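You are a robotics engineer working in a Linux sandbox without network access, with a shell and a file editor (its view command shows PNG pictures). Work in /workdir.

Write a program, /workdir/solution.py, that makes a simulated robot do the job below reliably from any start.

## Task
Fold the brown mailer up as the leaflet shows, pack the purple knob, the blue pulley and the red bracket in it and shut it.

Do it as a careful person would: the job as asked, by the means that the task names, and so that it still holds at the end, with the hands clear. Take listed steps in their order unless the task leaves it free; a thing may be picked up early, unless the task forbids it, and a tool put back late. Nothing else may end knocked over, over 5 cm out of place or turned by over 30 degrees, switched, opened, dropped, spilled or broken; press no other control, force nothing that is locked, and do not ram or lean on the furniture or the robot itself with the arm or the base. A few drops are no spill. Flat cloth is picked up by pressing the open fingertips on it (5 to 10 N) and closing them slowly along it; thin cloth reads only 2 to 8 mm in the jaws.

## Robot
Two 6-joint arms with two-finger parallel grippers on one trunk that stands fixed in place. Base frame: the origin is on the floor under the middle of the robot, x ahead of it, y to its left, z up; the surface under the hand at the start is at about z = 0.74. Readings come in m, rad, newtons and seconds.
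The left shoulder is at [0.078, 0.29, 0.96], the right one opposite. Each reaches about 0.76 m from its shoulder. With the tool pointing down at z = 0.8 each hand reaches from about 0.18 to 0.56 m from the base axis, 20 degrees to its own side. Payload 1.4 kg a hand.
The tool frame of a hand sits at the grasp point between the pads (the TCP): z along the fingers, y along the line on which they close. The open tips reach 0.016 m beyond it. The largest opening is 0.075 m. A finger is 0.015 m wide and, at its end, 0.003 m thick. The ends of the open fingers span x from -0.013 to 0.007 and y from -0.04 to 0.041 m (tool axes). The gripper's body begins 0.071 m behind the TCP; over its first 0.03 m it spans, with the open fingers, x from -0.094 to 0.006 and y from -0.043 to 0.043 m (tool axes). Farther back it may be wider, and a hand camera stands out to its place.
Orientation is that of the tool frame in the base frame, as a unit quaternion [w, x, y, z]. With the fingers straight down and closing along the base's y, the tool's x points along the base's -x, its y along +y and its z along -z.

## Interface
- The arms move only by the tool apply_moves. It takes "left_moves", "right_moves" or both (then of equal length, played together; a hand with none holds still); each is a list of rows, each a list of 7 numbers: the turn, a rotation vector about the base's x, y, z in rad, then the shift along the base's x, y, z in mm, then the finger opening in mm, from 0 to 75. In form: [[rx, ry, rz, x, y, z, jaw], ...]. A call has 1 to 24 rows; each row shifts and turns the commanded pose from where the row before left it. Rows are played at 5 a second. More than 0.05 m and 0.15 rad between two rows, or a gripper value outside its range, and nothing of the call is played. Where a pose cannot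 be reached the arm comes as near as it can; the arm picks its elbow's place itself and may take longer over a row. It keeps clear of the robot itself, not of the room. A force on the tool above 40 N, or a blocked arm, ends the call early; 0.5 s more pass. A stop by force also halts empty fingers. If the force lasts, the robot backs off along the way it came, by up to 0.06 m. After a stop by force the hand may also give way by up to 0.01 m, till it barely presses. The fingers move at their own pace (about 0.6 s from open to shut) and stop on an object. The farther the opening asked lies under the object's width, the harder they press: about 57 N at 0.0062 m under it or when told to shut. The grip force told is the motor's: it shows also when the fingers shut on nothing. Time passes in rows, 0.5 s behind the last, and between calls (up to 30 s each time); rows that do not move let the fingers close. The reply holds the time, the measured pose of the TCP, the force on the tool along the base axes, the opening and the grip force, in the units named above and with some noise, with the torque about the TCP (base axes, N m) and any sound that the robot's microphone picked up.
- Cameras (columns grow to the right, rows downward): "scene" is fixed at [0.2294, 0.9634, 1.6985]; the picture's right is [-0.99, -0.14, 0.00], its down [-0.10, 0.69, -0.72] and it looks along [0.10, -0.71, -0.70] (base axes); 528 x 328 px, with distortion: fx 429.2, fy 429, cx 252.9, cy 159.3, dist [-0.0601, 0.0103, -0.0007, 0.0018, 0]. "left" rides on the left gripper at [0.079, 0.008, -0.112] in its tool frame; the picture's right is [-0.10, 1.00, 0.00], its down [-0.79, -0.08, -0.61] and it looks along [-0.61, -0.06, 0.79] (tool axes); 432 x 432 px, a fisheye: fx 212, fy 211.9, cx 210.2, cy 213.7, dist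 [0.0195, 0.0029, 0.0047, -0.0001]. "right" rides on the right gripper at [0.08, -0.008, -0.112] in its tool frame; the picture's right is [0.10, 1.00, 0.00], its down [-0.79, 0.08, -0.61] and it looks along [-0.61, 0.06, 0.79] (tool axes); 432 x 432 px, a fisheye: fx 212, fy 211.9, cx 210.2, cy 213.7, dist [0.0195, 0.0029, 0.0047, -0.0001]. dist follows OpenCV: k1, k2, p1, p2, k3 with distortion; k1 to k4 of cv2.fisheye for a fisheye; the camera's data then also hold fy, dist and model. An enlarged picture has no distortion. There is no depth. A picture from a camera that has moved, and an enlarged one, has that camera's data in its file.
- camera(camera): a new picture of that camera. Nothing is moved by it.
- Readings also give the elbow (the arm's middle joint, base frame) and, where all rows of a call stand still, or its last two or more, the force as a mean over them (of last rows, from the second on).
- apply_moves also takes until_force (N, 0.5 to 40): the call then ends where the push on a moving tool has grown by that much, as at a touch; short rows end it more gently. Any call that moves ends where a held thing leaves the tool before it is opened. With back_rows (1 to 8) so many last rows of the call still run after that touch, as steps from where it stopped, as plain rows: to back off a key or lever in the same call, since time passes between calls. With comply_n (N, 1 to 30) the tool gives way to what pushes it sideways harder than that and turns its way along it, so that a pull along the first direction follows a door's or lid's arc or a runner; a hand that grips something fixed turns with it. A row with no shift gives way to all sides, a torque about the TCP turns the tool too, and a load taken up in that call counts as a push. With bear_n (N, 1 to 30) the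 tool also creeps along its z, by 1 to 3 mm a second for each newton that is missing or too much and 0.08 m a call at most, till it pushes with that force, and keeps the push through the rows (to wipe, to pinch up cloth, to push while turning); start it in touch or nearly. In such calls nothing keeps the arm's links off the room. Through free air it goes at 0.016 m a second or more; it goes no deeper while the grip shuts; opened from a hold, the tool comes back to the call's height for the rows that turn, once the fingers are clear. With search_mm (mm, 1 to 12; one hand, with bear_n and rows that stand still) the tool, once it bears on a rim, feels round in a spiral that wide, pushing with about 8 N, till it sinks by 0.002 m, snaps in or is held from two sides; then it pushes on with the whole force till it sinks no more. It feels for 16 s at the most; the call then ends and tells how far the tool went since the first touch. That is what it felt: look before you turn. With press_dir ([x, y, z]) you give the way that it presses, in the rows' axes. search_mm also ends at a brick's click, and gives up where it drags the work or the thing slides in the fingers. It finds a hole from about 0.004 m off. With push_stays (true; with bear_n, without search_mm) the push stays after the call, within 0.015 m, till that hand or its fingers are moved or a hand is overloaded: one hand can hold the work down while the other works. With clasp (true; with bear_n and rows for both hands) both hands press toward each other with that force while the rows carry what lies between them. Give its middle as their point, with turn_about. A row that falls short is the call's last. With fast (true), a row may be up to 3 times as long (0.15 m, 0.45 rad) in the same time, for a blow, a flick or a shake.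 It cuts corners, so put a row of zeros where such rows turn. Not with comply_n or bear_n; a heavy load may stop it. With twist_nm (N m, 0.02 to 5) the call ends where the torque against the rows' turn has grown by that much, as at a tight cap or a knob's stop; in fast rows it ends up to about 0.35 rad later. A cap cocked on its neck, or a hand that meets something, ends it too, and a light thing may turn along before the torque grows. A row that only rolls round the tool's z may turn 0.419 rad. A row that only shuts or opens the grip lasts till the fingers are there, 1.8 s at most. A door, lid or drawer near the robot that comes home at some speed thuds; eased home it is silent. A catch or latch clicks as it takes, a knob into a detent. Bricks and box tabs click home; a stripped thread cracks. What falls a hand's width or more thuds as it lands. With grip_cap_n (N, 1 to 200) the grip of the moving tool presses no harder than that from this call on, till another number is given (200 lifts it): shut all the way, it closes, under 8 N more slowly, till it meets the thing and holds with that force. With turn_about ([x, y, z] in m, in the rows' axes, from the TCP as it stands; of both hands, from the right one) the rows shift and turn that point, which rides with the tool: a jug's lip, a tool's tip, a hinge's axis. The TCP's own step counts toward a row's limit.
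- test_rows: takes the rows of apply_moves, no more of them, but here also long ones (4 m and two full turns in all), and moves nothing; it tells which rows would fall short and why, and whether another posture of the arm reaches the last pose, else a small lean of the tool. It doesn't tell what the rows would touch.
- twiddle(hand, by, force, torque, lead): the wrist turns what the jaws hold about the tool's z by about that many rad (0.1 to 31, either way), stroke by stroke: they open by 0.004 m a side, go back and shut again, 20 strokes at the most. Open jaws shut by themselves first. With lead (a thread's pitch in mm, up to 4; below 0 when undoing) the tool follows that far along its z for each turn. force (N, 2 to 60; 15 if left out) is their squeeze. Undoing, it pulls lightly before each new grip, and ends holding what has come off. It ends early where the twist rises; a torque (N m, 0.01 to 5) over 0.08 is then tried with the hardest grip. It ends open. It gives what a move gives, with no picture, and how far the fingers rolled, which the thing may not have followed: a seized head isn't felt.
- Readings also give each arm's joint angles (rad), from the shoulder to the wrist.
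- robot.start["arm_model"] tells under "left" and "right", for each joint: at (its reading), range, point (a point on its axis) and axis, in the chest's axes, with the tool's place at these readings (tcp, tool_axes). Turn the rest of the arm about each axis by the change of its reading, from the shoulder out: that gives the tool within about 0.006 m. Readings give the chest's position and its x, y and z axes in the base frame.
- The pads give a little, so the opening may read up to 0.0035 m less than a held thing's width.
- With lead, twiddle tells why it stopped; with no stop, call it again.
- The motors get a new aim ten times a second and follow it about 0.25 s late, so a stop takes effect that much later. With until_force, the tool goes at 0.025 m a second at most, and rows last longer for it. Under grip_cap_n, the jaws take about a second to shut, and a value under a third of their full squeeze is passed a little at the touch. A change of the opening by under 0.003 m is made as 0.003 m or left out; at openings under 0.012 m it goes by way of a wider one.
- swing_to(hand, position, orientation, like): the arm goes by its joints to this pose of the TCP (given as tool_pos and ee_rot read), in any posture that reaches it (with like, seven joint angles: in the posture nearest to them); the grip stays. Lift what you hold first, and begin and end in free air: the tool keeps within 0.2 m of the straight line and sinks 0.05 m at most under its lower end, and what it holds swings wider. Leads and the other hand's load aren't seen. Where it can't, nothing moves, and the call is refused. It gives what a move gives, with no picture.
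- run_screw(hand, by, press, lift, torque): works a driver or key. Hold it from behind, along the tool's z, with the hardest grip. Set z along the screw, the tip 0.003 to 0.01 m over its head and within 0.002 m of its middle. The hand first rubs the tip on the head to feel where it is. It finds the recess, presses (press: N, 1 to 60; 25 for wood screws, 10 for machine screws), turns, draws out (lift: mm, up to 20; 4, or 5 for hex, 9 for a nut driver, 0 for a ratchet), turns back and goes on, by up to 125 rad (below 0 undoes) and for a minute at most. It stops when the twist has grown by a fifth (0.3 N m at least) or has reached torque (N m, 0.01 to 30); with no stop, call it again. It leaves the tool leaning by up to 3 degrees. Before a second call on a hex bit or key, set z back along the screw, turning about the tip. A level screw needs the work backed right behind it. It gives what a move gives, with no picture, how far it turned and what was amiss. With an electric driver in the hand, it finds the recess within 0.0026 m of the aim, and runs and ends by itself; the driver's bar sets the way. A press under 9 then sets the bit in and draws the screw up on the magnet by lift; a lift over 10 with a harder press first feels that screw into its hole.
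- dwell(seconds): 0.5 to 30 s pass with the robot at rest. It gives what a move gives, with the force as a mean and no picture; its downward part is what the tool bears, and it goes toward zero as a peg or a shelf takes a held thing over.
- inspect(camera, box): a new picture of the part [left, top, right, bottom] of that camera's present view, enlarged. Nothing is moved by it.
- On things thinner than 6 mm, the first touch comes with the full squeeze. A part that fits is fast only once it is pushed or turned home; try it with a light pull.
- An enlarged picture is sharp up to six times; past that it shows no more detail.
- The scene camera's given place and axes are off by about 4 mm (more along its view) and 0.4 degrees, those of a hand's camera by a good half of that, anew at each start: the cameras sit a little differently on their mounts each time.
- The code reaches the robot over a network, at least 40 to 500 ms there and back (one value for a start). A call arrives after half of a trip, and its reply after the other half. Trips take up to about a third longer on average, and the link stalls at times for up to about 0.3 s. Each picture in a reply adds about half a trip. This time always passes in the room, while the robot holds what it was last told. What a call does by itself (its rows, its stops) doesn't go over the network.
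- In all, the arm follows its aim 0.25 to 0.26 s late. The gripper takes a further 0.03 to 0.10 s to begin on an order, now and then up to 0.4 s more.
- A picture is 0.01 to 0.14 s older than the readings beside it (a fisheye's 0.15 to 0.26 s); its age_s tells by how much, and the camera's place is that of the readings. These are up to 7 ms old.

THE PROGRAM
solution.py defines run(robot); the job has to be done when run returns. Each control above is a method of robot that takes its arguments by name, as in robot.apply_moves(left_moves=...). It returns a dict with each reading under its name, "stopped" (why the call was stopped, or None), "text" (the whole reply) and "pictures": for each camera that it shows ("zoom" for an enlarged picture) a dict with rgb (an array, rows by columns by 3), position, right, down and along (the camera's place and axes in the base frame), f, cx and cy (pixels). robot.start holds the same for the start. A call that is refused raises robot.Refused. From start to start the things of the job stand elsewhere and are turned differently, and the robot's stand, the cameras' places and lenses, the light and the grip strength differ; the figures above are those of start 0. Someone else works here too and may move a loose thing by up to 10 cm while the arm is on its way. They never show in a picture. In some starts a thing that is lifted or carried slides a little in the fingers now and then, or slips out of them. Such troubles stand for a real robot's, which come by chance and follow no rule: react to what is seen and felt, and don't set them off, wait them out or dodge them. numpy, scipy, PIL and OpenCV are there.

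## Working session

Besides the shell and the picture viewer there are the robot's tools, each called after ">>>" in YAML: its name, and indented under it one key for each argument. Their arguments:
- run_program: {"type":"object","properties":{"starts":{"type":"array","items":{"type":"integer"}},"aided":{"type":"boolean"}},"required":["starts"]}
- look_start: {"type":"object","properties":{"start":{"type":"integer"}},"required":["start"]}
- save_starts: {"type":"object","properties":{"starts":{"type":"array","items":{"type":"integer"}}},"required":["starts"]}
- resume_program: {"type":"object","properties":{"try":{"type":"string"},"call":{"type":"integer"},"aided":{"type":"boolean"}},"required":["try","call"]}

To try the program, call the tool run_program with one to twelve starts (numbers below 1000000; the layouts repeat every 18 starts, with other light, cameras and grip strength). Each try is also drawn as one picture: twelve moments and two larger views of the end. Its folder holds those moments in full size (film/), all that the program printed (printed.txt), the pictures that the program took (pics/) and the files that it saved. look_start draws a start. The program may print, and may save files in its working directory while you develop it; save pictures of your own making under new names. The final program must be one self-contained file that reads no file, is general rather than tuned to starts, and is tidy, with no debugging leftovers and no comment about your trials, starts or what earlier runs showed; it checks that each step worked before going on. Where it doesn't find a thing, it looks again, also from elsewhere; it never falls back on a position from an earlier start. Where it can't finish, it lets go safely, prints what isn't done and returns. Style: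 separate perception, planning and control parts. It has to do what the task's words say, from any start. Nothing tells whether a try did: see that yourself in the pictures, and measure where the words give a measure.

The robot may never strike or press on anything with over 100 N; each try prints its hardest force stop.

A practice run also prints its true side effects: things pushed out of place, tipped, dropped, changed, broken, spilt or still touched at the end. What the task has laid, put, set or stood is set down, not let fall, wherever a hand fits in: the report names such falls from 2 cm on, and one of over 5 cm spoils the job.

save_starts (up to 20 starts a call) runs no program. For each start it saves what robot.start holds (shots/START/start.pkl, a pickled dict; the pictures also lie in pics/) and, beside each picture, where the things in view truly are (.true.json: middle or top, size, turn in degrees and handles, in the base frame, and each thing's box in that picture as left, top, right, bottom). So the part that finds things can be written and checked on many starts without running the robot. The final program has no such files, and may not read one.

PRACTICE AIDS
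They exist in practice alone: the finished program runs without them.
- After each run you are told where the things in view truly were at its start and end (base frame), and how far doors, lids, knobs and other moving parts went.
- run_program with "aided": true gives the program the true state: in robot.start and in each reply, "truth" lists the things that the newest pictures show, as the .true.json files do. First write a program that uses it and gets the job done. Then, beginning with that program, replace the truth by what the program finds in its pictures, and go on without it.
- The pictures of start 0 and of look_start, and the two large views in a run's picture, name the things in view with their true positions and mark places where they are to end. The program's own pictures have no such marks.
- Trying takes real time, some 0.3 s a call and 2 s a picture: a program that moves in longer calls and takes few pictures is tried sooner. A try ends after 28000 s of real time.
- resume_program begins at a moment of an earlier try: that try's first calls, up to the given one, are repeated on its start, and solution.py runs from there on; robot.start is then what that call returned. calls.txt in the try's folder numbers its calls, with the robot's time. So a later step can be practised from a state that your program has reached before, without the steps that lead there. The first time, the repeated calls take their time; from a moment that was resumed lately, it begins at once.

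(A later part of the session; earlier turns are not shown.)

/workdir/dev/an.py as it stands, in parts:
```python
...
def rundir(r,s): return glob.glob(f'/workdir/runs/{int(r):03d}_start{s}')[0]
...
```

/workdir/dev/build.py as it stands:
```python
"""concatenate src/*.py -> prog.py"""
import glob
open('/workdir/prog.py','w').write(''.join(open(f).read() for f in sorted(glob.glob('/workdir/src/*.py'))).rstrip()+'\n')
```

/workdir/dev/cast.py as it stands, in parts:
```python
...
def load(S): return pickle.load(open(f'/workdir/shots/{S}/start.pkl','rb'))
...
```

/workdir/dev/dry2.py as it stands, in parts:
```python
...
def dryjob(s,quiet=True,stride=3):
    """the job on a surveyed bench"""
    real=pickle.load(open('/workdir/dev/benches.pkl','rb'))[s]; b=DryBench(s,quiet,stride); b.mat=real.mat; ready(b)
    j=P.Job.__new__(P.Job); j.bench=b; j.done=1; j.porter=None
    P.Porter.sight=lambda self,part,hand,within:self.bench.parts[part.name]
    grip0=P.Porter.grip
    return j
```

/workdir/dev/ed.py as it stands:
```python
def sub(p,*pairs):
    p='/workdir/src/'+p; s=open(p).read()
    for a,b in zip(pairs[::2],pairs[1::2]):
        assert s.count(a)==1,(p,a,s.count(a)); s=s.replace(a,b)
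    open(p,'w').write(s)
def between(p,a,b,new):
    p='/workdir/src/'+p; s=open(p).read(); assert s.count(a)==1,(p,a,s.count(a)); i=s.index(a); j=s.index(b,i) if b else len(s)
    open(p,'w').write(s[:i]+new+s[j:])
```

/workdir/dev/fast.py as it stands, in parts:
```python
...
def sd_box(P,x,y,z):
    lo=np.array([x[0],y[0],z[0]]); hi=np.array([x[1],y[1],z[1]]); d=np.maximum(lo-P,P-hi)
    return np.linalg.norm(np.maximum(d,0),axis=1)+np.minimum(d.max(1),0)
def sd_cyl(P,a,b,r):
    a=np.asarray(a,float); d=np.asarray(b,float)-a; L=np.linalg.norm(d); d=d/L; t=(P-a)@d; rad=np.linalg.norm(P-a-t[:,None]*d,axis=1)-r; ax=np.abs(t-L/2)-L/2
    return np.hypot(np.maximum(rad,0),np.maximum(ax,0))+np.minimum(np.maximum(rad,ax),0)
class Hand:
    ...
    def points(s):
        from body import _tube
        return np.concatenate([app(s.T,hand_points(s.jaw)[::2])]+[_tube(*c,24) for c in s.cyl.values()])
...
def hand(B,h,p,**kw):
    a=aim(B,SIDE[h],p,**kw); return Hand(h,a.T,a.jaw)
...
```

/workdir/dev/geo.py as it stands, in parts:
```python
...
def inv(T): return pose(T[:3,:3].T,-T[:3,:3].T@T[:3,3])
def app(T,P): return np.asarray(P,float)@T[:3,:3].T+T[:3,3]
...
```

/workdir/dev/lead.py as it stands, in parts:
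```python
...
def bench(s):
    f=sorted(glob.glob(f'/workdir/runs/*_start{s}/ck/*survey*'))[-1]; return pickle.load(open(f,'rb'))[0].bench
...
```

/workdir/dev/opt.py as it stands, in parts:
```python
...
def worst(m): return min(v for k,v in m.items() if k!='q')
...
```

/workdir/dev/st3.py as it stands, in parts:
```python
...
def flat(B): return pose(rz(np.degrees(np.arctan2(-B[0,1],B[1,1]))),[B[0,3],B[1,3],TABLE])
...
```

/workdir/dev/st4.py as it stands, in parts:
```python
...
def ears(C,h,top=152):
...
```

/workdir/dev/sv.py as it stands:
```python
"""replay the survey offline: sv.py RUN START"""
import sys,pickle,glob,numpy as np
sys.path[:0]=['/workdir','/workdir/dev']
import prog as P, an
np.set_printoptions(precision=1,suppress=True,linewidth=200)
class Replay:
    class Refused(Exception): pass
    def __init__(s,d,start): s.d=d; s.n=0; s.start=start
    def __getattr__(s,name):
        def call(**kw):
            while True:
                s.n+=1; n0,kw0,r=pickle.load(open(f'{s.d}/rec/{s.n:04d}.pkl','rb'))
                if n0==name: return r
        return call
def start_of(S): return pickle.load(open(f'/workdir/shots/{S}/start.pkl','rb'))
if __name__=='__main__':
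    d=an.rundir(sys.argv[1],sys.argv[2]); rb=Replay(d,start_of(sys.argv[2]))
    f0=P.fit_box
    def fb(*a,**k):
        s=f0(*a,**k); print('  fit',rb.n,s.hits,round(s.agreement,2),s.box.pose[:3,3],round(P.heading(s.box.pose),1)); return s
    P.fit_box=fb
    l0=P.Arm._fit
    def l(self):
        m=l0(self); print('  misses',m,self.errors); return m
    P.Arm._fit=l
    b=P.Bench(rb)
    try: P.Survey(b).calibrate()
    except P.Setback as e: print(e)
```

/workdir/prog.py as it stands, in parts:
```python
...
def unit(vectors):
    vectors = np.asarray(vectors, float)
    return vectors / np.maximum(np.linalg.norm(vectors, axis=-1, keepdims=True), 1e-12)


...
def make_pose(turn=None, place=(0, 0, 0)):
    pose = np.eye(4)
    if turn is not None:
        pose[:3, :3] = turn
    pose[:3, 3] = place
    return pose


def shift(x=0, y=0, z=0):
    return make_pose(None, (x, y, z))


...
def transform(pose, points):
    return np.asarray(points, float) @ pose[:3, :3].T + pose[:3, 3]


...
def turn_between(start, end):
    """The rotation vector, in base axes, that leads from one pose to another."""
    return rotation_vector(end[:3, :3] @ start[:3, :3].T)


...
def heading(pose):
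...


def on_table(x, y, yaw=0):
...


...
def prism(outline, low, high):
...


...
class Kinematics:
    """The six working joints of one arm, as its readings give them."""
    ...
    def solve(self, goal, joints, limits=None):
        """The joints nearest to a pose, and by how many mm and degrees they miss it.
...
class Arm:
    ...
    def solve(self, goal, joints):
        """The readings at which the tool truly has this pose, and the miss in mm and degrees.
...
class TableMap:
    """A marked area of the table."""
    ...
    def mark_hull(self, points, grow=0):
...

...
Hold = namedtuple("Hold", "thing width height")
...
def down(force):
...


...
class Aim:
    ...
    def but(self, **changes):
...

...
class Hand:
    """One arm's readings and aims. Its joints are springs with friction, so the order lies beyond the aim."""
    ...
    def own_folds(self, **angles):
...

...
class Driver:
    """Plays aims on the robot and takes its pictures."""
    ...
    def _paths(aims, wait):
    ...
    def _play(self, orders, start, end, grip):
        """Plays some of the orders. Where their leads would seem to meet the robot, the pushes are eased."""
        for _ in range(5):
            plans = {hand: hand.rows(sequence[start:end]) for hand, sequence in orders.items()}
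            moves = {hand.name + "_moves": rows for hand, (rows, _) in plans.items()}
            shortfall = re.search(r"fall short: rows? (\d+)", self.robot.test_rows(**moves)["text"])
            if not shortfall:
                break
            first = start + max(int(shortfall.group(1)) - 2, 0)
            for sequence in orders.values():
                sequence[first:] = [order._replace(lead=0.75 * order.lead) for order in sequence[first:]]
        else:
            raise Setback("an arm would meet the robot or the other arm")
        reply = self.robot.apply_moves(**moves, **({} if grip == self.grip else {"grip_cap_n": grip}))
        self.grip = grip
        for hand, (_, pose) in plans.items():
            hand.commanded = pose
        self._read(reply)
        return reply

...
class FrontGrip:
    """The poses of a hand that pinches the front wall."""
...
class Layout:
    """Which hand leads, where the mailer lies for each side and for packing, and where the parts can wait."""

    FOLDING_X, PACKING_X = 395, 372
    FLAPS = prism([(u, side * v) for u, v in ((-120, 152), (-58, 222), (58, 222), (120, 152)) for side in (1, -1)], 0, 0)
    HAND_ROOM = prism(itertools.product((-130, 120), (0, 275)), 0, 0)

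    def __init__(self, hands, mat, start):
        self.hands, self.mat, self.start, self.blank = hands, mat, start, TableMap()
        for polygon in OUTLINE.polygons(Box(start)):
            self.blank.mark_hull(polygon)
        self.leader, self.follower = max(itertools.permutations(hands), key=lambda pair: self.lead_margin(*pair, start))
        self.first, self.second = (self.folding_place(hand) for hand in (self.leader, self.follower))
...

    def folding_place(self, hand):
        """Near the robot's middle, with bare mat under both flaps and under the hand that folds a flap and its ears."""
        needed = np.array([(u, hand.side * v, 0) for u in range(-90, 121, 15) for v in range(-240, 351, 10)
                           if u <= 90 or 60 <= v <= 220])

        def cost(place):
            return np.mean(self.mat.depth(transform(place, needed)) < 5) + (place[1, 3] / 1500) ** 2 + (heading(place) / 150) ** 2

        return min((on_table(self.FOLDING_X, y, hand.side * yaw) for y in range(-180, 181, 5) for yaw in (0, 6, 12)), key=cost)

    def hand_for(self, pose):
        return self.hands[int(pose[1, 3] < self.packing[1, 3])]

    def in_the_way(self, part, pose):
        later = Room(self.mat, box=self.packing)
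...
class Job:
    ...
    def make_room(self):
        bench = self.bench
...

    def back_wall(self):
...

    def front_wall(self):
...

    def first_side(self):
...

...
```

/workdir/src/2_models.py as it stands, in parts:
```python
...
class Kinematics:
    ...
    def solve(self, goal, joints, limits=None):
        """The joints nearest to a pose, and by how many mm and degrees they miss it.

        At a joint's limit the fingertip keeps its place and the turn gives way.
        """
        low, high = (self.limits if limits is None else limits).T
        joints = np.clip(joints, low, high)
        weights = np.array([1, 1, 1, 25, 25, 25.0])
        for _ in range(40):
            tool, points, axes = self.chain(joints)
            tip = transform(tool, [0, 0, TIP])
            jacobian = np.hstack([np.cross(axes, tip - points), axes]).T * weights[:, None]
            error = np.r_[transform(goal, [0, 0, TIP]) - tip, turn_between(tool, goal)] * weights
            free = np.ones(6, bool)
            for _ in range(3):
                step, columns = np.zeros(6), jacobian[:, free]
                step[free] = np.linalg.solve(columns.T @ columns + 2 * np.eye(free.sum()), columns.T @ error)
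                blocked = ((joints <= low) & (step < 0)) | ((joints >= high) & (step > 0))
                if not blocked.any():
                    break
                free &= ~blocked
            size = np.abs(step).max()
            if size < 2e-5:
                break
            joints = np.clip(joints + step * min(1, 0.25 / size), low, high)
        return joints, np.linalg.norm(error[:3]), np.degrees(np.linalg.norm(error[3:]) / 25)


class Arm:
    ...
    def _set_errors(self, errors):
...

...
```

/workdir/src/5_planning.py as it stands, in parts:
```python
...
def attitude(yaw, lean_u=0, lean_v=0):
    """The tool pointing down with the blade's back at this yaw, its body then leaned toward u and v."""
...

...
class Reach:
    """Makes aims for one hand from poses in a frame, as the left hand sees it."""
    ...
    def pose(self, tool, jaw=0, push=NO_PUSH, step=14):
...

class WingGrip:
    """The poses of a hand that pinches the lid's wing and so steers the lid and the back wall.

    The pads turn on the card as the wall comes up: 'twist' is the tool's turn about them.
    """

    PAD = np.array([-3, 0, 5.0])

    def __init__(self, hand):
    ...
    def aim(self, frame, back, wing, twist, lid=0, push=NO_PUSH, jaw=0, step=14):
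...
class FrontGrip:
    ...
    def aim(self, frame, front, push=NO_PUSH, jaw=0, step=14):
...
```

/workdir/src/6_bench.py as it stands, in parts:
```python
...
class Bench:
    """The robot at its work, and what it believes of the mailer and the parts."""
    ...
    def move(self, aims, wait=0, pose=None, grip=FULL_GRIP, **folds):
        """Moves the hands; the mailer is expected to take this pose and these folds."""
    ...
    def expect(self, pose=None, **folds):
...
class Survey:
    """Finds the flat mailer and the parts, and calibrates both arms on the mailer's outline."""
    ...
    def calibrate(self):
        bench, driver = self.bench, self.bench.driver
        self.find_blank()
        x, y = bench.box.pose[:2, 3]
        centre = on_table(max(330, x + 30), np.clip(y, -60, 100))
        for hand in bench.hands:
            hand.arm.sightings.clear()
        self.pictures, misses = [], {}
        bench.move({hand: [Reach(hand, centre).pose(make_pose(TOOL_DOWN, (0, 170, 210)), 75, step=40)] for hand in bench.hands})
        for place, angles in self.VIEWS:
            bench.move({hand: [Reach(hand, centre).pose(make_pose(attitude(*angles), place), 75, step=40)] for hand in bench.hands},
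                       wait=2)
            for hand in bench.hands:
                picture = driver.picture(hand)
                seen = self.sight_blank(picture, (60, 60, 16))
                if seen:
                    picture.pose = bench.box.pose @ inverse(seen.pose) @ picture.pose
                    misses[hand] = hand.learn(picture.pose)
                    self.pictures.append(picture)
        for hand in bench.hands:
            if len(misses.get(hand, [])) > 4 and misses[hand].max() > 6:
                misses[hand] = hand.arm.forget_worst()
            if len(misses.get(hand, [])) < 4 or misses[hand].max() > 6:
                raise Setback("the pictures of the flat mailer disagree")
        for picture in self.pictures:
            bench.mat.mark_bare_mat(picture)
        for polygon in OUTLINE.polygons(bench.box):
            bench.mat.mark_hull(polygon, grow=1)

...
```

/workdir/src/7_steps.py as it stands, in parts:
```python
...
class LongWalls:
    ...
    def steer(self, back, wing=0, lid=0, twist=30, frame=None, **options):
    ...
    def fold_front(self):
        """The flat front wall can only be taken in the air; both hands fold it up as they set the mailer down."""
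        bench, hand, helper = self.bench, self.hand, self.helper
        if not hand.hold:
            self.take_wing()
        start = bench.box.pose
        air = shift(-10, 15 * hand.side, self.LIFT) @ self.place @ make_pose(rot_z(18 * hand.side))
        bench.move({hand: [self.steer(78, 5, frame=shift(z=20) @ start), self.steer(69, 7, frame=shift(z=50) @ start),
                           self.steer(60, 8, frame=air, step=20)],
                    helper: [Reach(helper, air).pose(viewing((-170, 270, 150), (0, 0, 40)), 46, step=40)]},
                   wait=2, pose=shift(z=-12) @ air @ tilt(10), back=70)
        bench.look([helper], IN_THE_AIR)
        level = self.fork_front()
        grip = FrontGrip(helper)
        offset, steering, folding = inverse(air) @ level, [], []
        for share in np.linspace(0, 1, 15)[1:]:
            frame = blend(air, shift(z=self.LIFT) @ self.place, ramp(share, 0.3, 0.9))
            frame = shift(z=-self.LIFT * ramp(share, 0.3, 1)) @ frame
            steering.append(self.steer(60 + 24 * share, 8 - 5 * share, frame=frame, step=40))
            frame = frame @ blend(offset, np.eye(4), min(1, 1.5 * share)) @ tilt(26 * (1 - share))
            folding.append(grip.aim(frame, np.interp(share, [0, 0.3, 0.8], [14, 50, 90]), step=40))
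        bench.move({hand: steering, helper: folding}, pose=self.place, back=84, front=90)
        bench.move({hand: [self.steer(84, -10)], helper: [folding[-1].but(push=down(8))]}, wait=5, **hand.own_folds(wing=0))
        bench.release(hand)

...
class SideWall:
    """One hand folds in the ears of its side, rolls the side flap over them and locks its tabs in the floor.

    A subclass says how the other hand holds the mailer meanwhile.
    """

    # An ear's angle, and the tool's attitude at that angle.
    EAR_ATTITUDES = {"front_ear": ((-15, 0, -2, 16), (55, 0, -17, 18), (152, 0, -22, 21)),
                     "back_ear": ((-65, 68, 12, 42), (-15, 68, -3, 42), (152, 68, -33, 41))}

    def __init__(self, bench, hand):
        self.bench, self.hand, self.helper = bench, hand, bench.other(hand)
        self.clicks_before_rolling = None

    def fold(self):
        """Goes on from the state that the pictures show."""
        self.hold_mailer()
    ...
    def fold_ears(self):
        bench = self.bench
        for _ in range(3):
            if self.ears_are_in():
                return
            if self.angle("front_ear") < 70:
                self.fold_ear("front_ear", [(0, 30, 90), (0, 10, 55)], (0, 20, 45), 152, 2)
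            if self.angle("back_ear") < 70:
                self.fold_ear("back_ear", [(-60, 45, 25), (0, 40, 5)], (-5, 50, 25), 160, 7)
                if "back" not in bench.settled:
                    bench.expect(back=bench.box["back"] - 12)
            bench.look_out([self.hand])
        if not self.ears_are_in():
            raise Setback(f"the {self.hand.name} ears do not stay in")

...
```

```bash
cd /workdir && python3 - <<'E'
import sys; sys.path.insert(0,'dev')
from ed import *
sub('7_steps.py','"back_ear": ((-65, 68, 12, 42), (-15, 68, -3, 42), (152, 68, -33, 41))}',
 '"back_ear": ((-65, 10, 6, 44), (-15, 10, -4, 44), (30, 25, -12, 44), (90, 68, -22, 41), (152, 68, -33, 41))}',
 '[(-60, 45, 25), (0, 40, 5)]','[(-70, 70, 55), (0, 70, 55)]',
 '''        bench.move({hand: [self.steer(84, -10)], helper: [folding[-1].but(push=down(8))]}, wait=5, **hand.own_folds(wing=0))
''','''        # In lightly shut jaws the card can turn, so that the floor comes to lie flat.
        bench.move({hand: [self.steer(84, -10, push=down(3))], helper: [folding[-1].but(push=down(7))]},
                   wait=8, grip=8, **hand.own_folds(wing=0))
''')
sub('6_bench.py','''            bench.move({hand: [Reach(hand, centre).pose(make_pose(attitude(*angles), place), 75, step=40)] for hand in bench.hands},
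                       wait=2)
''','''            view = make_pose(attitude(*angles), place)
            bench.move({hand: [drawn_in(hand, Reach(hand, centre).pose(view, 75, step=40))] for hand in bench.hands}, wait=2)
''')
sub('5_planning.py','''class WingGrip:''','''def drawn_in(hand, aim):
    """The aim, drawn toward the hand's shoulder as far as the arm's reach needs."""
    inward = unit((hand.kinematics.points[0] - aim.pose[:3, 3]) * (1, 1, 0))
    options = [aim.but(pose=shift(*(distance * inward)) @ aim.pose) for distance in range(0, 101, 20)]
    return next((option for option in options if hand.arm.solve(option.pose, hand.joints)[1] < 3), options[-1])


class WingGrip:''')
E
python3 dev/build.py && python3 - <<'E'
import sys; sys.path[:0]=['/workdir','/workdir/dev']
import sv,an,numpy as np; P=sv.P
d=an.rundir(73,584798); rb=sv.Replay(d,sv.start_of(584798))
d0=P.drawn_in
def di(h,a):
    o=d0(h,a); print(h.name,np.linalg.norm(o.pose[:3,3]-a.pose[:3,3]).round(),end='; '); return o
P.drawn_in=di
b=P.Bench(rb)
try: P.Survey(b).calibrate()
except Exception as e: print(repr(e))
E
```

```text
left 0.0; right 0.0; left 0.0; right 0.0; left 0.0; right 0.0; left 0.0; right 0.0; Setback('the right arm cannot reach its aim')
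```

```bash
cd /workdir && cat > /tmp/a.py <<'E'
import sys,pickle; sys.path[:0]=['/workdir','/workdir/dev']
import sv,an,numpy as np; P=sv.P
d=an.rundir(73,584798); rb=sv.Replay(d,sv.start_of(584798))
s0=P.Kinematics.solve; bad=[]
def solve(self,goal,joints,limits=None):
    r=s0(self,goal,joints,limits)
    if r[1]>3: bad.append((self,goal,joints,limits))
    return r
P.Kinematics.solve=solve
b=P.Bench(rb)
try: P.Survey(b).calibrate()
except P.Setback as e: print(e,len(bad))
k,goal,joints,limits=bad[0]; c0=k.chain
def chain(j):
    r=c0(j); print(np.degrees(j),np.linalg.norm(P.transform(r[0],[0,0,16])-P.transform(goal,[0,0,16])).round(1),np.degrees(np.linalg.norm(P.turn_between(r[0],goal))).round(1)); return r
k.chain=chain; s0(k,goal,joints,limits); print(np.degrees(limits).T)
E
python3 /tmp/a.py | head -16
```

```text
the right arm cannot reach its aim 2
[37.8 58.2 44.6 79.3 82.6  5.3] 2.1 5.7
[38.4 65.6 33.3 79.9 84.2  8.6] 34.3 7.6
[39.3 64.7 33.3 79.9 82.9 -5.8] 33.0 18.3
[40.1 64.5 33.3 79.9 88.3  8.6] 33.2 9.9
[38.7 64.6 33.3 79.9 81.3 -5.8] 33.0 18.2
[40.  64.4 33.3 79.9 88.   8.6] 33.2 9.9
[38.8 64.5 33.3 79.9 81.4 -5.8] 33.0 18.2
[40.  64.4 33.3 79.9 88.   8.6] 33.2 9.9
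[38.7 64.5 33.3 79.9 81.3 -5.8] 33.0 18.2
[40.  64.4 33.3 79.9 88.   8.6] 33.2 9.9
[38.7 64.5 33.3 79.9 81.3 -5.8] 33.0 18.2
[40.  64.4 33.3 79.9 88.   8.6] 33.2 9.9
[38.7 64.5 33.3 79.9 81.3 -5.8] 33.0 18.2
[40.  64.4 33.3 79.9 88.   8.6] 33.2 9.9
[38.7 64.5 33.3 79.9 81.3 -5.8] 33.0 18.2
```

```bash
cd /workdir && python3 - <<'E'
import sys; sys.path.insert(0,'dev')
from ed import *
sub('2_models.py','''            for _ in range(3):
                step, columns''','''            for _ in range(5):
                step, columns''','''                free &= ~blocked
''','''                free[np.argmax(np.abs(step) * blocked)] = False
''')
between('5_planning.py','def drawn_in','class WingGrip','')
sub('6_bench.py','''[drawn_in(hand, Reach(hand, centre).pose(view, 75, step=40))]''','''[Reach(hand, centre).pose(view, 75, step=40)]''')
E
python3 dev/build.py && cat > /tmp/a.py <<'E'
import sys,pickle; sys.path[:0]=['/workdir','/workdir/dev']
import sv,an,numpy as np; P=sv.P
rng=np.random.default_rng(0); st=sv.start_of(584798); worst=[]
XY=[(273,50),(350,-34),(389,52),(279,-103),(329,55),(277,174),(369,-2),(327,101),(374,-89)]
for x,y in XY:
    w=[0,0]
    for k in range(6):
        c=P.on_table(max(330,x+30+rng.normal()*10),np.clip(y+rng.normal()*10,-60,100))
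        for n in('left','right'):
            h=P.Hand(n,st); h.arm._set_errors(rng.normal(size=18)*np.array([0,0,0,3.5,3.5,3.5,8,8,4,.5,.5,1,0,0,0,0,0,0]))
            aims=[P.Reach(h,c).pose(P.make_pose(P.TOOL_DOWN,(0,170,210)),75,step=40)]+[P.Reach(h,c).pose(P.make_pose(P.attitude(*a),p),75,step=40) for p,a in P.Survey.VIEWS]
            j=h.joints
            for a in P.Driver._paths({h:aims},0)[h]:
                j,m,l=h.arm.solve(a.pose,j); w=np.maximum(w,[m,l])
    print(x,y,w)
E
python3 /tmp/a.py
```

```text
273 50 [0. 0.]
350 -34 [0.1 2.5]
389 52 [16.7 11.1]
279 -103 [0. 0.]
329 55 [0. 0.]
277 174 [0. 0.]
369 -2 [0.1 1.8]
327 101 [0.2 5.5]
374 -89 [1.4 6.7]
```

```bash
cd /workdir && python3 - <<'E'
import sys; sys.path.insert(0,'dev')
from ed import *
sub('6_bench.py','on_table(max(330, x + 30), np.clip(y, -60, 100))','on_table(np.clip(x + 30, 330, 405), np.clip(y, -60, 100))')
E
python3 dev/build.py && cat > dev/l15.py <<'E'
"""clearance to the kit of layout 15, by folding place"""
import sys,itertools; sys.path.insert(0,'/workdir/dev')
from dry2 import *
from multiprocessing import Pool
def kit(p):
    loc=app(inv(P.on_table(575,-20,-45)),p); cr=app(inv(P.on_table(506,-3,135)),p)
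    return dict(holder=fast.sd_box(loc,(-96,96),(-52,52),(0,8)).min(),crank=fast.sd_box(cr,(-30,30),(-10,10),(0,49)).min(),pin=fast.sd_cyl(p,(546,57,740),(546,57,805),14).min(),
        gear=fast.sd_cyl(p,(595,7,740),(595,7,823),26).min(),tube=fast.sd_cyl(p,(570,-66,740),(570,-66,783),8).min(),plate=fast.sd_box(app(inv(P.on_table(523,-141,-45)),p),(-94,94),(-22,22),(0,9)).min())
def one(pl):
    j=dryjob(15,stride=None); b=j.bench; j.make_room(); j.layout.first=j.long_walls.place=P.on_table(*pl)
    try:
        j.back_wall() if os.environ.get('ALL') else b.expect(j.layout.first,back=84,front=90,back_ear_r=-28)
        if os.environ.get('ALL'): j.front_wall()
        else:
            h=j.layout.follower; h.hold=P.Hold('front wall',0,None); b.move({h:[P.FrontGrip(h).aim(b.box.pose,90,step=40)]})
        b.stride=3; b.low=[]; b.worst={}; j.first_side()
    except P.Setback as e: return f'{pl} {e}'
    w={}
    for tag,who,pose,pts in b.low:
        if len(pts):
            for k,v in kit(pts).items(): w[k]=min(w.get(k,(99,)),(v,tag))
    for (tag,g),(v,k) in b.worst.items():
        if any(x in k for x in('plat','lean')): w[k]=min(w.get(k,(99,)),(v,tag))
    return f'{pl} '+' '.join(f'{k}:{v:.0f}@{t}' for k,(v,t) in w.items() if v<12)
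if __name__=='__main__':
    for o in Pool(2).map(one,eval(sys.argv[1])): print(o)
E
time python3 dev/l15.py "list(itertools.product((395,375),(180,140,100),(-6,-14)))"
```

```text
(395, 180, -6) holder:12@fold_ear:1799 crank:-3@fold_ear:1801 gear:-11@fold_ear:1799 tube:5@fold_ear:1801
(395, 180, -14) crank:-5@fold_ear:1801 r.plat:-23@lift_flap:1851 r.lean:2@fold_ear:1808
(395, 140, -6) holder:11@fold_ear:1799 crank:-10@fold_ear:1801 tube:9@fold_ear:1799 plate:11@lift_flap:1849
(395, 140, -14) crank:-3@fold_ear:1799 r.plat:-23@lift_flap:1851
(395, 100, -6) crank:3@fold_ear:1799 plate:5@lift_flap:1849
(395, 100, -14) r.plat:-23@lift_flap:1851
(375, 180, -6) crank:2@fold_ear:1801 gear:7@fold_ear:1799 r.plat:-1@fold_ear:1801
(375, 180, -14) crank:-3@fold_ear:1799 r.plat:-25@lift_flap:1847 r.lean:1@fold_ear:1808
(375, 140, -6) crank:-9@fold_ear:1799 r.plat:-1@fold_ear:1801
(375, 140, -14) r.plat:-25@lift_flap:1847
(375, 100, -6) r.plat:-1@fold_ear:1801
(375, 100, -14) r.plat:-25@lift_flap:1847
real	1m47.296s
user	3m26.570s
sys	0m0.164s
```

```bash
cd /workdir && sed -i "s/w.get(k,(99,))/w.get(k,(99,''))/g" dev/l15.py && time ALL=1 python3 dev/l15.py "[(380,90,0),(380,90,-5),(372,90,0),(380,60,0),(380,60,-5),(385,40,-3)]"
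```

```text
(380, 90, 0) pin@pry_wingr=-3 plate@bring_to_placec=4 plate@crease_backc=4 plate@fold_frontc=4 plate@hold_mailerc=4 plate@fold_earc=4 crank@fold_earr=7 plate@fold_earsc=4 plate@lift_flapc=2 l.plat@crease_back:1673=-5
(380, 90, -5) pin@pry_wingr=-3 plate@crease_backc=11 plate@fold_frontc=10 plate@hold_mailerc=10 plate@fold_earc=10 l.plat@crease_back:1673=3 r.plat@fold_ear:1801=4
(372, 90, 0) pin@pry_wingr=-3 plate@bring_to_placec=12 plate@crease_backc=12 plate@fold_frontc=11 plate@hold_mailerc=11 plate@fold_earc=11 plate@fold_earsc=12 plate@lift_flapc=8 l.plat@crease_back:1673=-10
(380, 60, 0) pin@pry_wingr=-3 plate@bring_to_placec=-2 plate@crease_backc=-4 plate@fold_frontc=-3 plate@hold_mailerc=-3 plate@fold_earc=-3 plate@fold_earsc=3 plate@lift_flapc=1 plate@nudge_backc=8 plate@square_wallsc=8 plate@raise_straight_flapc=8 l.plat@crease_back:1673=-5
(380, 60, -5) pin@pry_wingr=-3 plate@bring_to_placec=5 plate@crease_backc=-4 plate@fold_frontc=-3 plate@hold_mailerc=-3 plate@fold_earc=-3 plate@fold_earsc=11 plate@lift_flapc=9 l.plat@crease_back:1673=3 r.plat@fold_ear:1801=4
(385, 40, -3) pin@pry_wingr=-3 plate@bring_to_placec=1 plate@crease_backc=-4 plate@fold_frontc=-3 plate@hold_mailerc=-3 plate@fold_earc=-3 plate@fold_earsc=4 plate@lift_flapc=3 plate@nudge_backc=4 plate@square_wallsc=4 plate@raise_straight_flapc=4 l.plat@crease_back:1673=4
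real	1m5.478s
user	1m58.490s
sys	0m0.185s
```

```bash
cd /workdir && sed -n 308,350p src/3_perception.py; sed -n 480,715p src/7_steps.py
```

```text
    places = [place[:2] for place in places if place is not None and 120 < place[0] < 720 and abs(place[1]) < 680]
    places = [place for place in places if near is None or np.linalg.norm(place - near[:2]) < within]
    if not places:
        return None
    place = min(places, key=lambda spot: cost((*spot, 0)))
    fits = []
    for yaw in yaws:
        first = np.r_[place, yaw]
        simplex = np.vstack([first, first + np.diag([6, 6, 15])])
        fits.append(minimize(cost, first, method="Nelder-Mead", options={"initial_simplex": simplex, "xatol": 0.3, "fatol": 1e-3}))
    best = min(fits, key=lambda fit: fit.fun)
    return on_table(*best.x) if -best.fun > enough else None


class TableMap:
    """A marked area of the table."""

    CELL = 10.0
    ORIGIN = np.array([100.0, -800.0])
    CELLS = ORIGIN + CELL * np.stack(np.meshgrid(np.arange(75), np.arange(161), indexing="ij"), -1)

    def __init__(self):
        self.marked = np.zeros(self.CELLS.shape[:2], bool)

    def mark_bare_mat(self, picture):
        points = np.concatenate([self.CELLS, np.full((*self.marked.shape, 1), TABLE)], -1)
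        steep = unit(picture.pose[:3, 3] - points)[..., 2] > 0.3
        self.marked |= steep & (picture.sample(picture.mat, picture.project(points)) > 0.7)

    def mark_hull(self, points, grow=0):
        cells = np.int32(np.round((np.asarray(points)[:, :2] - self.ORIGIN) / self.CELL))
        mask = cv2.fillConvexPoly(np.zeros(self.marked.shape, np.uint8), cv2.convexHull(cells[:, ::-1].copy()), 1)
        self.marked |= cv2.dilate(mask, np.ones((2 * grow + 1, 2 * grow + 1), np.uint8)) > 0

    def depth(self, points):
        """How far each point lies inside the marked area; negative outside it."""
        area = cv2.morphologyEx(np.uint8(self.marked), cv2.MORPH_CLOSE, np.ones((3, 3), np.uint8))
        distance = cv2.distanceTransform(area, cv2.DIST_L2, 5) - cv2.distanceTransform(1 - area, cv2.DIST_L2, 5)
        index = np.round((np.asarray(points)[..., :2] - self.ORIGIN) / self.CELL).astype(int)
        index = np.clip(index, 0, np.array(area.shape) - 1)
        return self.CELL * (distance - np.sign(distance) / 2)[index[..., 0], index[..., 1]]


            believed = bench.parts[part.name]
            grasp, way = self.choose_grasp(part, box)
            bench.move({grasp.hand: way}, wait=2)
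            seen = self.sight(part, grasp.hand, 160)
            if seen is not None:
                bench.parts[part.name] = seen
                yaw, ahead = min(grips_of(part, seen), key=lambda grip: abs(grip[0] - grasp.yaw))
                if np.linalg.norm((seen - believed)[:3, 3]) < 15 and abs(yaw - grasp.yaw) < 20:
                    grasp = replace(grasp, yaw=yaw, ahead=ahead)
                    if self.grip(part, grasp):
                        return grasp
            bench.move({grasp.hand: [way[-2]]})
            if seen is None:
                bench.parts[part.name] = Survey(bench).search_part(part)
        raise Setback(f"the {part.name} cannot be taken")

    def grip(self, part, grasp):
        """Tells whether the jaws hold the part; they shut lightly first, so that a miss does not fling it."""
        bench, hand, place = self.bench, grasp.hand, self.bench.parts[part.name][:3, 3]
        astride = grasp.aim(place, self.GRIP_HEIGHT, Room.OPENING, step=8)
        bench.move({hand: [grasp.aim(place, 35, Room.OPENING), astride]}, wait=1)
        bench.move({hand: [astride.but(jaw=0)]}, wait=6, grip=10)
        if not A_PART[0] < hand.width < A_PART[1]:
            bench.move({hand: [astride, astride, grasp.aim(place, 35, Room.OPENING)]})
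            return False
        bench.move({hand: [hand.aim]}, wait=2)
        self.carried = part
        bench.confirm_hold(hand, part.name, A_PART)
        return True

    def set_down(self, part, grasp, place, yaw, floor=0):
        """Lowers the held part until it stands, opens the jaws a little, leaves and looks where it is."""
        bench, hand = self.bench, grasp.hand
        height = floor + self.GRIP_HEIGHT
        bench.move({hand: [grasp.aim(place, height + 22, step=14), grasp.aim(place, height, step=6),
                           grasp.aim(place, height, push=down(4))]}, wait=1)
        opened = grasp.aim(place, height, hand.width + 9)
        hand.hold = None
        bench.move({hand: [opened.but(jaw=0), opened, opened, grasp.aim(place, 40, opened.jaw, step=12),
                           grasp.aim(place, Room.HOVER, opened.jaw)]}, wait=2)
        bench.parts[part.name] = on_table(*place[:2], yaw)
        seen = self.sight(part, hand, 80)
        if seen is not None:
            bench.parts[part.name], self.carried = seen, None

    def clear_the_way(self):
        self.find_dropped()
        for part in PARTS * 2:
            if self.layout.in_the_way(part, self.bench.parts[part.name]):
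                self.put_aside(part)
                self.find_dropped()

    def put_aside(self, part):
        bench = self.bench
        grasp = self.pick(part)
        origin = bench.parts[part.name]
        spot, setting = self.layout.waiting_place(grasp, origin[:3, 3], self.others(part))
        for height in (Room(bench.mat).carrying_height(origin[:3, 3], spot), Room.HOVER):
            lifted = grasp.aim(origin[:3, 3], height, step=14)
            way = [lifted] + setting.way_from(lifted, spot, height, step=20)
            if bench.driver.is_clear(grasp.hand, way):
                break
        bench.move({grasp.hand: way})
        self.set_down(part, setting, spot, heading(origin) + setting.yaw - grasp.yaw)

    def is_inside(self, part):
        u, v, _ = transform(inverse(self.bench.box.pose), self.bench.parts[part.name][:3, 3])
        return abs(u) < BACK_U and abs(v) < WING_V

    def pack_all(self):
        self.find_dropped()
        for part in PARTS[len(self.packed):]:
            if not self.is_inside(part):
                self.put_in(part)
                self.find_dropped()
            if not self.is_inside(part):
                raise Setback(f"the {part.name} did not land in the box")
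            self.packed.append(part)

    def put_in(self, part):
        bench = self.bench
        bench.move({hand: [beside_box(hand, bench.box.pose, Room.OPENING)] for hand in bench.hands})
        grasp = self.pick(part, bench.box.pose)
        hand, helper, origin = grasp.hand, bench.other(grasp.hand), bench.parts[part.name]
        bench.move({hand: [grasp.aim(origin[:3, 3], Room.HOVER, step=14), beside_box(hand, bench.box.pose)]})
        bench.look_out([helper])
        placing, place = packing_grasp(grasp, bench.box.pose, part.slot)
        bench.move({helper: [beside_box(helper, bench.box.pose, Room.OPENING)]})
        bench.move({hand: [placing.aim(place - 6 * bench.box.pose[:3, 0], 80, step=20)]})
        self.set_down(part, placing, place, heading(origin) + placing.yaw - grasp.yaw, CARD)
        bench.move({hand: [beside_box(hand, bench.box.pose, hand.aim.jaw)]})


class Lid:
    """Bends the tuck flap and the wings in and shuts the lid with the tuck flap held back."""

    HELD_TUCK = 122

    def __init__(self, bench, hand):
        self.bench, self.hand, self.helper = bench, hand, bench.other(hand)
        self.bent = set()

    def stance(self):
        return {crease: self.bench.box[crease] for crease in ("back", "lid")}

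    def hold_lid(self):
        bench, hand, reach = self.bench, self.hand, self.bench.reach(self.hand)
        turn = square_attitude(86, 0, 48)
        tool = make_pose(turn, transform(panel_pose("lid", self.stance()), [LID_U + 85, 66, CARD / 2]) - turn @ PAD_MIDDLE)
        astride = reach.pose(tool, 50, step=20)
        off = astride.backed_off(75)
        bench.move({hand: [reach.beside(off, (-70, 40, 0)), reach.beside(off, (0, 25, 0)), astride]})
        bench.move({hand: [astride.but(jaw=12), astride.but(jaw=0), astride.but(jaw=0), reach.pose(tool, push=down(7))]}, wait=2)
        bench.confirm_hold(hand, "lid", ONE_CARD)

    def bend(self, hand, aims, **options):
        """Moves one hand while the other, which holds the box, pushes against it."""
        holder = self.bench.other(hand)
        self.bench.move({hand: aims, holder: [holder.aim.but(push=holder.aim.push + 0.8 * (hand.aim.push - aim.push)) for aim in aims]},
                        **options)

    def bend_tuck(self, hand):
        bench, reach = self.bench, self.bench.reach(hand)

        def push(angle, force=0, jaw=50, gap=0):
            folds = {**self.stance(), "tuck": angle}
            turn = square_attitude(np.interp(angle, [0, 90], [80, 74]), np.interp(angle, [0, 20, 50], [10, 8, 0]),
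                                   np.interp(angle, [0, 40, 90, 130], [40, 34, 20, 18]))
            tool = behind("tuck", folds, (TUCK_U + 44, 18), turn, jaw, 1, gap)
            return reach.pose(tool, jaw, force * panel_pose("tuck", folds)[:3, 2], 12)

        first, last = push(0, gap=14), push(70)
        bench.move({hand: [reach.beside(first, (-90, 110, 30)), reach.beside(first, (0, 110, 30)), first.but(step=25)]})
        self.bend(hand, [push(0), push(8, 4.5), push(18, 6), push(30, 6), push(44, 6), push(58, 6), push(72, 6), push(86, 5.5),
                         push(100, 5), push(114, 4.5, 44), push(126, 4, 38)], wait=2, tuck=126)
        bench.driver.dwell(6)
        self.bend(hand, [push(110, 2, 44), push(90, 1), last, reach.beside(last, (0, 90, 20))], tuck=76)

    def bend_wing(self, hand):
        bench, reach = self.bench, self.bench.reach(hand)

        def push(angle, force=0, jaw=60, gap=0):
            folds = {**self.stance(), "wing": angle}
            turn = square_attitude(84, np.interp(angle, [90, 150], [-2, -9]), np.interp(angle, [90, 150], [54, 56]))
            lever = np.interp(angle, [0, 18, 44, 72, 120, 138], [38, 36, 32, 30, 30, 34])
            tool = behind("wing", folds, (LID_U + 56, WING_V + lever), turn, jaw, 1, gap)
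            return reach.pose(tool, jaw, force * panel_pose("wing", folds)[:3, 2], 12)

        first, last = push(0, gap=14), push(90)
        bench.move({hand: [reach.beside(first, (-10, 50, 40)), reach.beside(first, (0, 40, 20)), first.but(step=25)]})
        self.bend(hand, [push(0), push(8, 2.8), push(18, 4), push(30, 4.2), push(44, 4.4), push(58, 4.4), push(72, 4.4), push(86, 4.2),
                         push(103, 3.8), push(120, 3.4, 50), push(138, 2, 36), push(150, 1, 26), push(160, 0, 18)],
                  wait=2, **hand.own_folds(wing=160))
        bench.driver.dwell(6)
        self.bend(hand, [push(140, 1, 34), push(115, 1, 50), last, reach.beside(last, (0, 40, 15))], **hand.own_folds(wing=94))

    def bend_in(self, hand, flap, bend, view, enough):
        """Bends a flap until a look shows that it stays in."""
        bench = self.bench
        for _ in range(3):
            bend(hand)
            bench.look_out([hand])
            if view is not LOOKOUT:
                bench.expect(**{flap: bench.box[flap]})
                bench.look_out([hand], view)
                bench.move({hand: [bench.reach(hand).pose(LOOKOUT, hand.aim.jaw, step=40)]})
            if bench.box[flap] > enough:
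                self.bent.add(flap)
                return
        raise Setback(f"a flap of the lid does not stay bent on the {hand.name} side")

    def bend_flaps(self):
        """The lid can be held only beside a wing that is still flat; after that the front wall is held."""
        bench, hand, helper = self.bench, self.hand, self.helper
        bench.look_out(bench.hands)
        if "tuck" not in self.bent:
            self.hold_lid()
            bench.look([helper])
            self.bend_in(helper, "tuck", self.bend_tuck, LOOKOUT, 55)
        for bender in (helper, hand):
            holder = bench.other(bender)
            if bender.own("wing") not in self.bent:
                if not holder.hold:
                    take_front_wall(bench, holder, 30)
                self.bend_in(bender, bender.own("wing"), self.bend_wing, PAST_WING, 84)
                bench.release(holder, 50, 75 if holder.hold.thing == "lid" else 50)
                bench.look_out(bench.hands)

    def on_lid(self, angle, force=0, jaw=62, lean=0, gap=0):
        folds = {"back": self.bench.box["back"], "lid": angle}
        tool = behind("lid", folds, (LID_U + 84, -10), square_attitude(-90, lean, 26), jaw, 1, gap)
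        return self.bench.reach(self.helper).pose(tool, jaw, down(force), 8)

    def lower(self):
        """Leads the tuck flap in behind the front wall, bent no farther than it needs: its spring keeps the lid shut."""
        bench, hand = self.bench, self.helper
        reach, back, lid, tuck = bench.reach(hand), bench.box["back"], bench.box["lid"], bench.box["tuck"]

        def cage(lid_angle, tuck_angle, lean, depth, force=0, jaw=None):
            tool, jaw = cage_pose(back, lid_angle, tuck_angle, lean, depth, jaw)
            return reach.pose(tool, jaw, down(force), 10)

        def force(lid_angle):
            """A crease that has been bent before yields lightly as far as it was bent."""
            return np.interp(lid_angle, [14, 60], [7, 3]) * (1 if lid < 8 else ramp(lid_angle, lid, 2.2 * lid))

        first = cage(lid, tuck, 0, 24, jaw=32)
        bench.move({self.hand: [bench.reach(self.hand).pose(viewing((-110, 380, 220), (20, 0, 80)), step=40)],
                    hand: [reach.beside(first, (-110, 60, 20)), reach.beside(first, (-60, 10, 35)), reach.beside(first, (0, 0, 25))]})
        bench.move({hand: [first, cage(lid + 2, 100, 0, 25, force(lid + 2), 32), cage(lid + 5, self.HELD_TUCK, 0, 30, force(lid + 5))]},
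                   tuck=self.HELD_TUCK + 8)
        closing = [cage(angle, self.HELD_TUCK, lean, 30, force(angle)) for angle, lean
                   in ((14, 0), (24, -2), (36, -8), (48, -16), (60, -24), (70, -30), (76, -33)) if angle > min(lid + 5, 70)]
        bench.move({hand: closing}, wait=2, lid=72)
        if hand.tip_error()[2] > 12:
            bench.move({hand: [aim.eased() for aim in closing[::-1]] + [first, reach.beside(first, (0, 0, 25))]}, lid=20, tuck=85)
            self.bent -= {"wing", "wing_r"}
            raise Setback("a wing has met the top of its wall")
        bench.move({hand: [self.on_lid(76, 3, 50, -18), self.on_lid(77, 4)]}, lid=77, tuck=100)

    def press_home(self, seconds):
        bench, hand = self.bench, self.helper
        bench.move({hand: [self.on_lid(83, 5), self.on_lid(90, 6), self.on_lid(91, 14)]}, lid=91, tuck=92)
        bench.driver.dwell(seconds)
        bench.move({hand: [self.on_lid(91), self.on_lid(91, gap=50)]})
        bench.look_out(bench.hands)
        if bench.box["lid"] < 85.5:
            raise Setback("the lid does not stay shut")

    def close(self):
        bench = self.bench
        if bench.box["lid"] < 70:
            self.bend_flaps()
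            self.lower()
            self.press_home(10)
        else:
```

```bash
cd /workdir && python3 - <<'E'
import sys; sys.path.insert(0,'dev')
from ed import *
sub('3_perception.py','''    def depth(self, points):''','''    def with_near_side(self):
        """The area together with all that lies between it and the robot: for the mat, that is free air."""
        wider = TableMap()
        wider.mark_hull(self.CELLS[self.marked])
        wider.marked = self.marked | (wider.marked.any(0) & (wider.marked.cumsum(0) < 3))
        return wider

    def depth(self, points):''')
between('5_planning.py','    def folding_place','    def hand_for','''    def folding_place(self, hand):
        """Near the robot's middle, with nothing under both flaps or under the hand that folds a flap and its ears."""
        needed = np.array([(u, hand.side * v, weight) for (u0, u1), (v0, v1), weight in self.FOLDING_ZONES
                           for u in range(u0, u1 + 1, 15) for v in range(v0, v1 + 1, 10)])
        free = self.mat.with_near_side()

        def cost(place):
            taken = np.average(free.depth(transform(place, needed)) < 5, weights=needed[:, 2])
            return taken + ((self.FOLDING_X - place[0, 3]) / 200) ** 2 + (place[1, 3] / 1500) ** 2 + (heading(place) / 150) ** 2

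        return min((on_table(self.FOLDING_X - nearer, y, hand.side * yaw)
                    for nearer in (0, 15) for y in range(-180, 181, 5) for yaw in (0, 5)), key=cost)

''')
sub('5_planning.py','''    FLAPS = prism(''','''    # Ranges of u and v, and how much it matters that nothing stands there.
    FOLDING_ZONES = (((-90, 90), (-240, 350), 1), ((105, 135), (60, 250), 2), ((150, 195), (130, 250), 0.5))
    FLAPS = prism(''')
E
python3 dev/build.py && cat > dev/places.py <<'E'
"""folding places per recorded survey"""
import sys,pickle,glob; sys.path[:0]=['/workdir','/workdir/dev']
import prog as P, numpy as np
from multiprocessing import Pool
def one(f):
    b=pickle.load(open(f,'rb'))[0].bench; L=P.Layout.__new__(P.Layout); L.mat=b.mat; s=int(f.split('start')[1].split('/')[0])
    return s%18,' '.join(f"{h.name[0]}({p[0,3]:.0f},{p[1,3]:.0f},{P.heading(p):.0f})" for h in b.hands for p in [L.folding_place(h)])
R={}
for l,o in Pool(2).map(one,[f for r in sys.argv[1:] for f in sorted(glob.glob(f'/workdir/runs/{int(r):03d}_*/ck/*survey*'))]): R.setdefault(l,[]).append(o)
for l in sorted(R): print(l,' | '.join(R[l][:5]))
E
time python3 dev/places.py 66 67 68 73
```

```text
0 l(395,0,-0) r(395,80,-0) | l(395,0,-0) r(395,65,-0) | l(395,0,-0) r(395,65,-0)
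1 l(395,-100,-0) r(395,0,-0)
2 l(395,-145,-0) r(395,-35,-0)
3 l(395,-60,-0) r(395,25,-0) | l(395,-45,-0) r(395,25,-0) | l(395,-60,-0) r(395,25,-0)
4 l(395,-45,-0) r(395,20,-0) | l(395,-85,-0) r(395,20,-5) | l(395,-65,-0) r(395,5,-0)
5 l(395,-140,-0) r(395,-30,-0) | l(395,-145,-0) r(395,-35,-0) | l(395,-140,-0) r(395,-30,-0) | l(395,-125,-0) r(395,-15,-0)
6 l(395,-20,-0) r(395,65,-0) | l(395,0,-0) r(395,65,-0)
7 l(395,-100,-0) r(395,0,-0) | l(395,-100,-0) r(395,0,-0) | l(395,-85,-0) r(395,0,-0)
8 l(395,-85,-0) r(395,20,-0) | l(395,-80,-0) r(395,30,-5) | l(395,-80,-0) r(395,20,-0)
9 l(395,0,-0) r(395,80,-0) | l(395,0,-0) r(395,65,-0)
10 l(395,15,-0) r(395,125,-0)
11 l(395,-85,-0) r(395,0,-0) | l(395,-85,-0) r(395,0,-0) | l(395,-85,-0) r(395,0,-0)
12 l(395,-60,-0) r(395,20,-0) | l(395,-70,-0) r(395,40,-0)
13 l(395,-105,-0) r(395,-5,-5) | l(395,-120,-0) r(395,-15,-5) | l(395,-105,-0) r(395,-5,-5)
14 l(395,0,-0) r(395,80,-0)
15 l(380,10,-0) r(380,-65,-5) | l(380,0,-0) r(380,-85,-5) | l(395,30,-0) r(395,-95,-0) | l(395,15,-0) r(380,-85,-5) | l(395,15,-0) r(380,-65,-5)
16 l(395,0,-0) r(395,85,-5) | l(395,0,-0) r(395,70,-5) | l(395,-5,-0) r(395,75,-5) | l(395,0,-0) r(395,75,-5)
17 l(395,-105,-0) r(395,0,-0) | l(395,-120,-0) r(395,-10,-0)
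real	0m4.860s
user	0m6.500s
sys	0m0.218s
```

```bash
cd /workdir && python3 - <<'E'
import sys; sys.path.insert(0,'dev')
from ed import *
between('5_planning.py','    def folding_place','    def hand_for','''    def folding_place(self, hand):
        """Near the robot's middle, with bare mat under the flaps and nothing under the hand that folds a flap and its ears."""
        def zone(us, vs):
            return np.array([(u, hand.side * v, 0) for u in range(*us, 15) for v in range(*vs, 10)])

        free = self.mat.with_near_side()
        zones = ((self.mat, zone((-90, 91), (-240, 231)), 1), (free, zone((-90, 91), (240, 351)), 1),
                 (free, zone((105, 136), (60, 251)), 2), (free, zone((150, 196), (130, 251)), 0.5))

        def cost(place):
            taken = sum(weight * np.sum(area.depth(transform(place, points)) < 5) for area, points, weight in zones) / 900
            return taken + ((self.FOLDING_X - place[0, 3]) / 200) ** 2 + (place[1, 3] / 1500) ** 2 + (heading(place) / 150) ** 2

        return min((on_table(self.FOLDING_X - nearer, y, hand.side * yaw)
                    for nearer in (0, 15) for y in range(-180, 181, 5) for yaw in (0, 5)), key=cost)

''')
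between('5_planning.py','    # Ranges of u and v','    FLAPS = prism(','')
E
python3 dev/build.py; time python3 dev/places.py 66 67 68 73
```

```text
0 l(395,0,-0) r(395,80,-0) | l(395,0,-0) r(395,65,-0) | l(395,0,-0) r(395,65,-0)
1 l(395,-100,-0) r(395,0,-0)
2 l(395,-145,-0) r(395,-35,-0)
3 l(395,-60,-0) r(395,25,-0) | l(395,-45,-0) r(395,25,-0) | l(395,-60,-0) r(395,25,-0)
4 l(395,-45,-0) r(395,20,-0) | l(395,-85,-0) r(395,20,-5) | l(395,-65,-0) r(395,5,-0)
5 l(395,-140,-0) r(395,-30,-0) | l(395,-145,-0) r(395,-35,-0) | l(395,-140,-0) r(395,-30,-0) | l(395,-125,-0) r(395,-15,-0)
6 l(395,-20,-0) r(395,65,-0) | l(395,0,-0) r(395,65,-0)
7 l(395,-100,-0) r(395,0,-0) | l(395,-100,-0) r(395,0,-0) | l(395,-85,-0) r(395,0,-0)
8 l(395,-85,-0) r(395,20,-0) | l(395,-80,-0) r(395,30,-5) | l(395,-80,-0) r(395,20,-0)
9 l(395,0,-0) r(395,80,-0) | l(395,0,-0) r(395,65,-0)
10 l(395,15,-0) r(395,125,-0)
11 l(395,-85,-0) r(395,0,-0) | l(395,-85,-0) r(395,0,-0) | l(395,-85,-0) r(395,0,-0)
12 l(395,-60,-0) r(395,20,-0) | l(395,-70,-0) r(395,40,-0)
13 l(395,-105,-0) r(395,-5,-5) | l(395,-120,-0) r(395,-15,-5) | l(395,-105,-0) r(395,-5,-5)
14 l(395,0,-0) r(395,80,-0)
15 l(395,95,-0) r(380,180,-5) | l(395,80,-0) r(380,180,-5) | l(395,95,-0) r(380,65,-5) | l(395,95,-0) r(380,175,-5) | l(395,95,-0) r(395,55,-5)
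16 l(395,0,-0) r(395,85,-5) | l(395,0,-0) r(395,70,-5) | l(395,-5,-0) r(395,75,-5) | l(395,0,-0) r(395,75,-5)
17 l(395,-105,-0) r(395,0,-0) | l(395,-120,-0) r(395,-10,-0)
real	0m10.649s
user	0m19.183s
sys	0m0.091s
```

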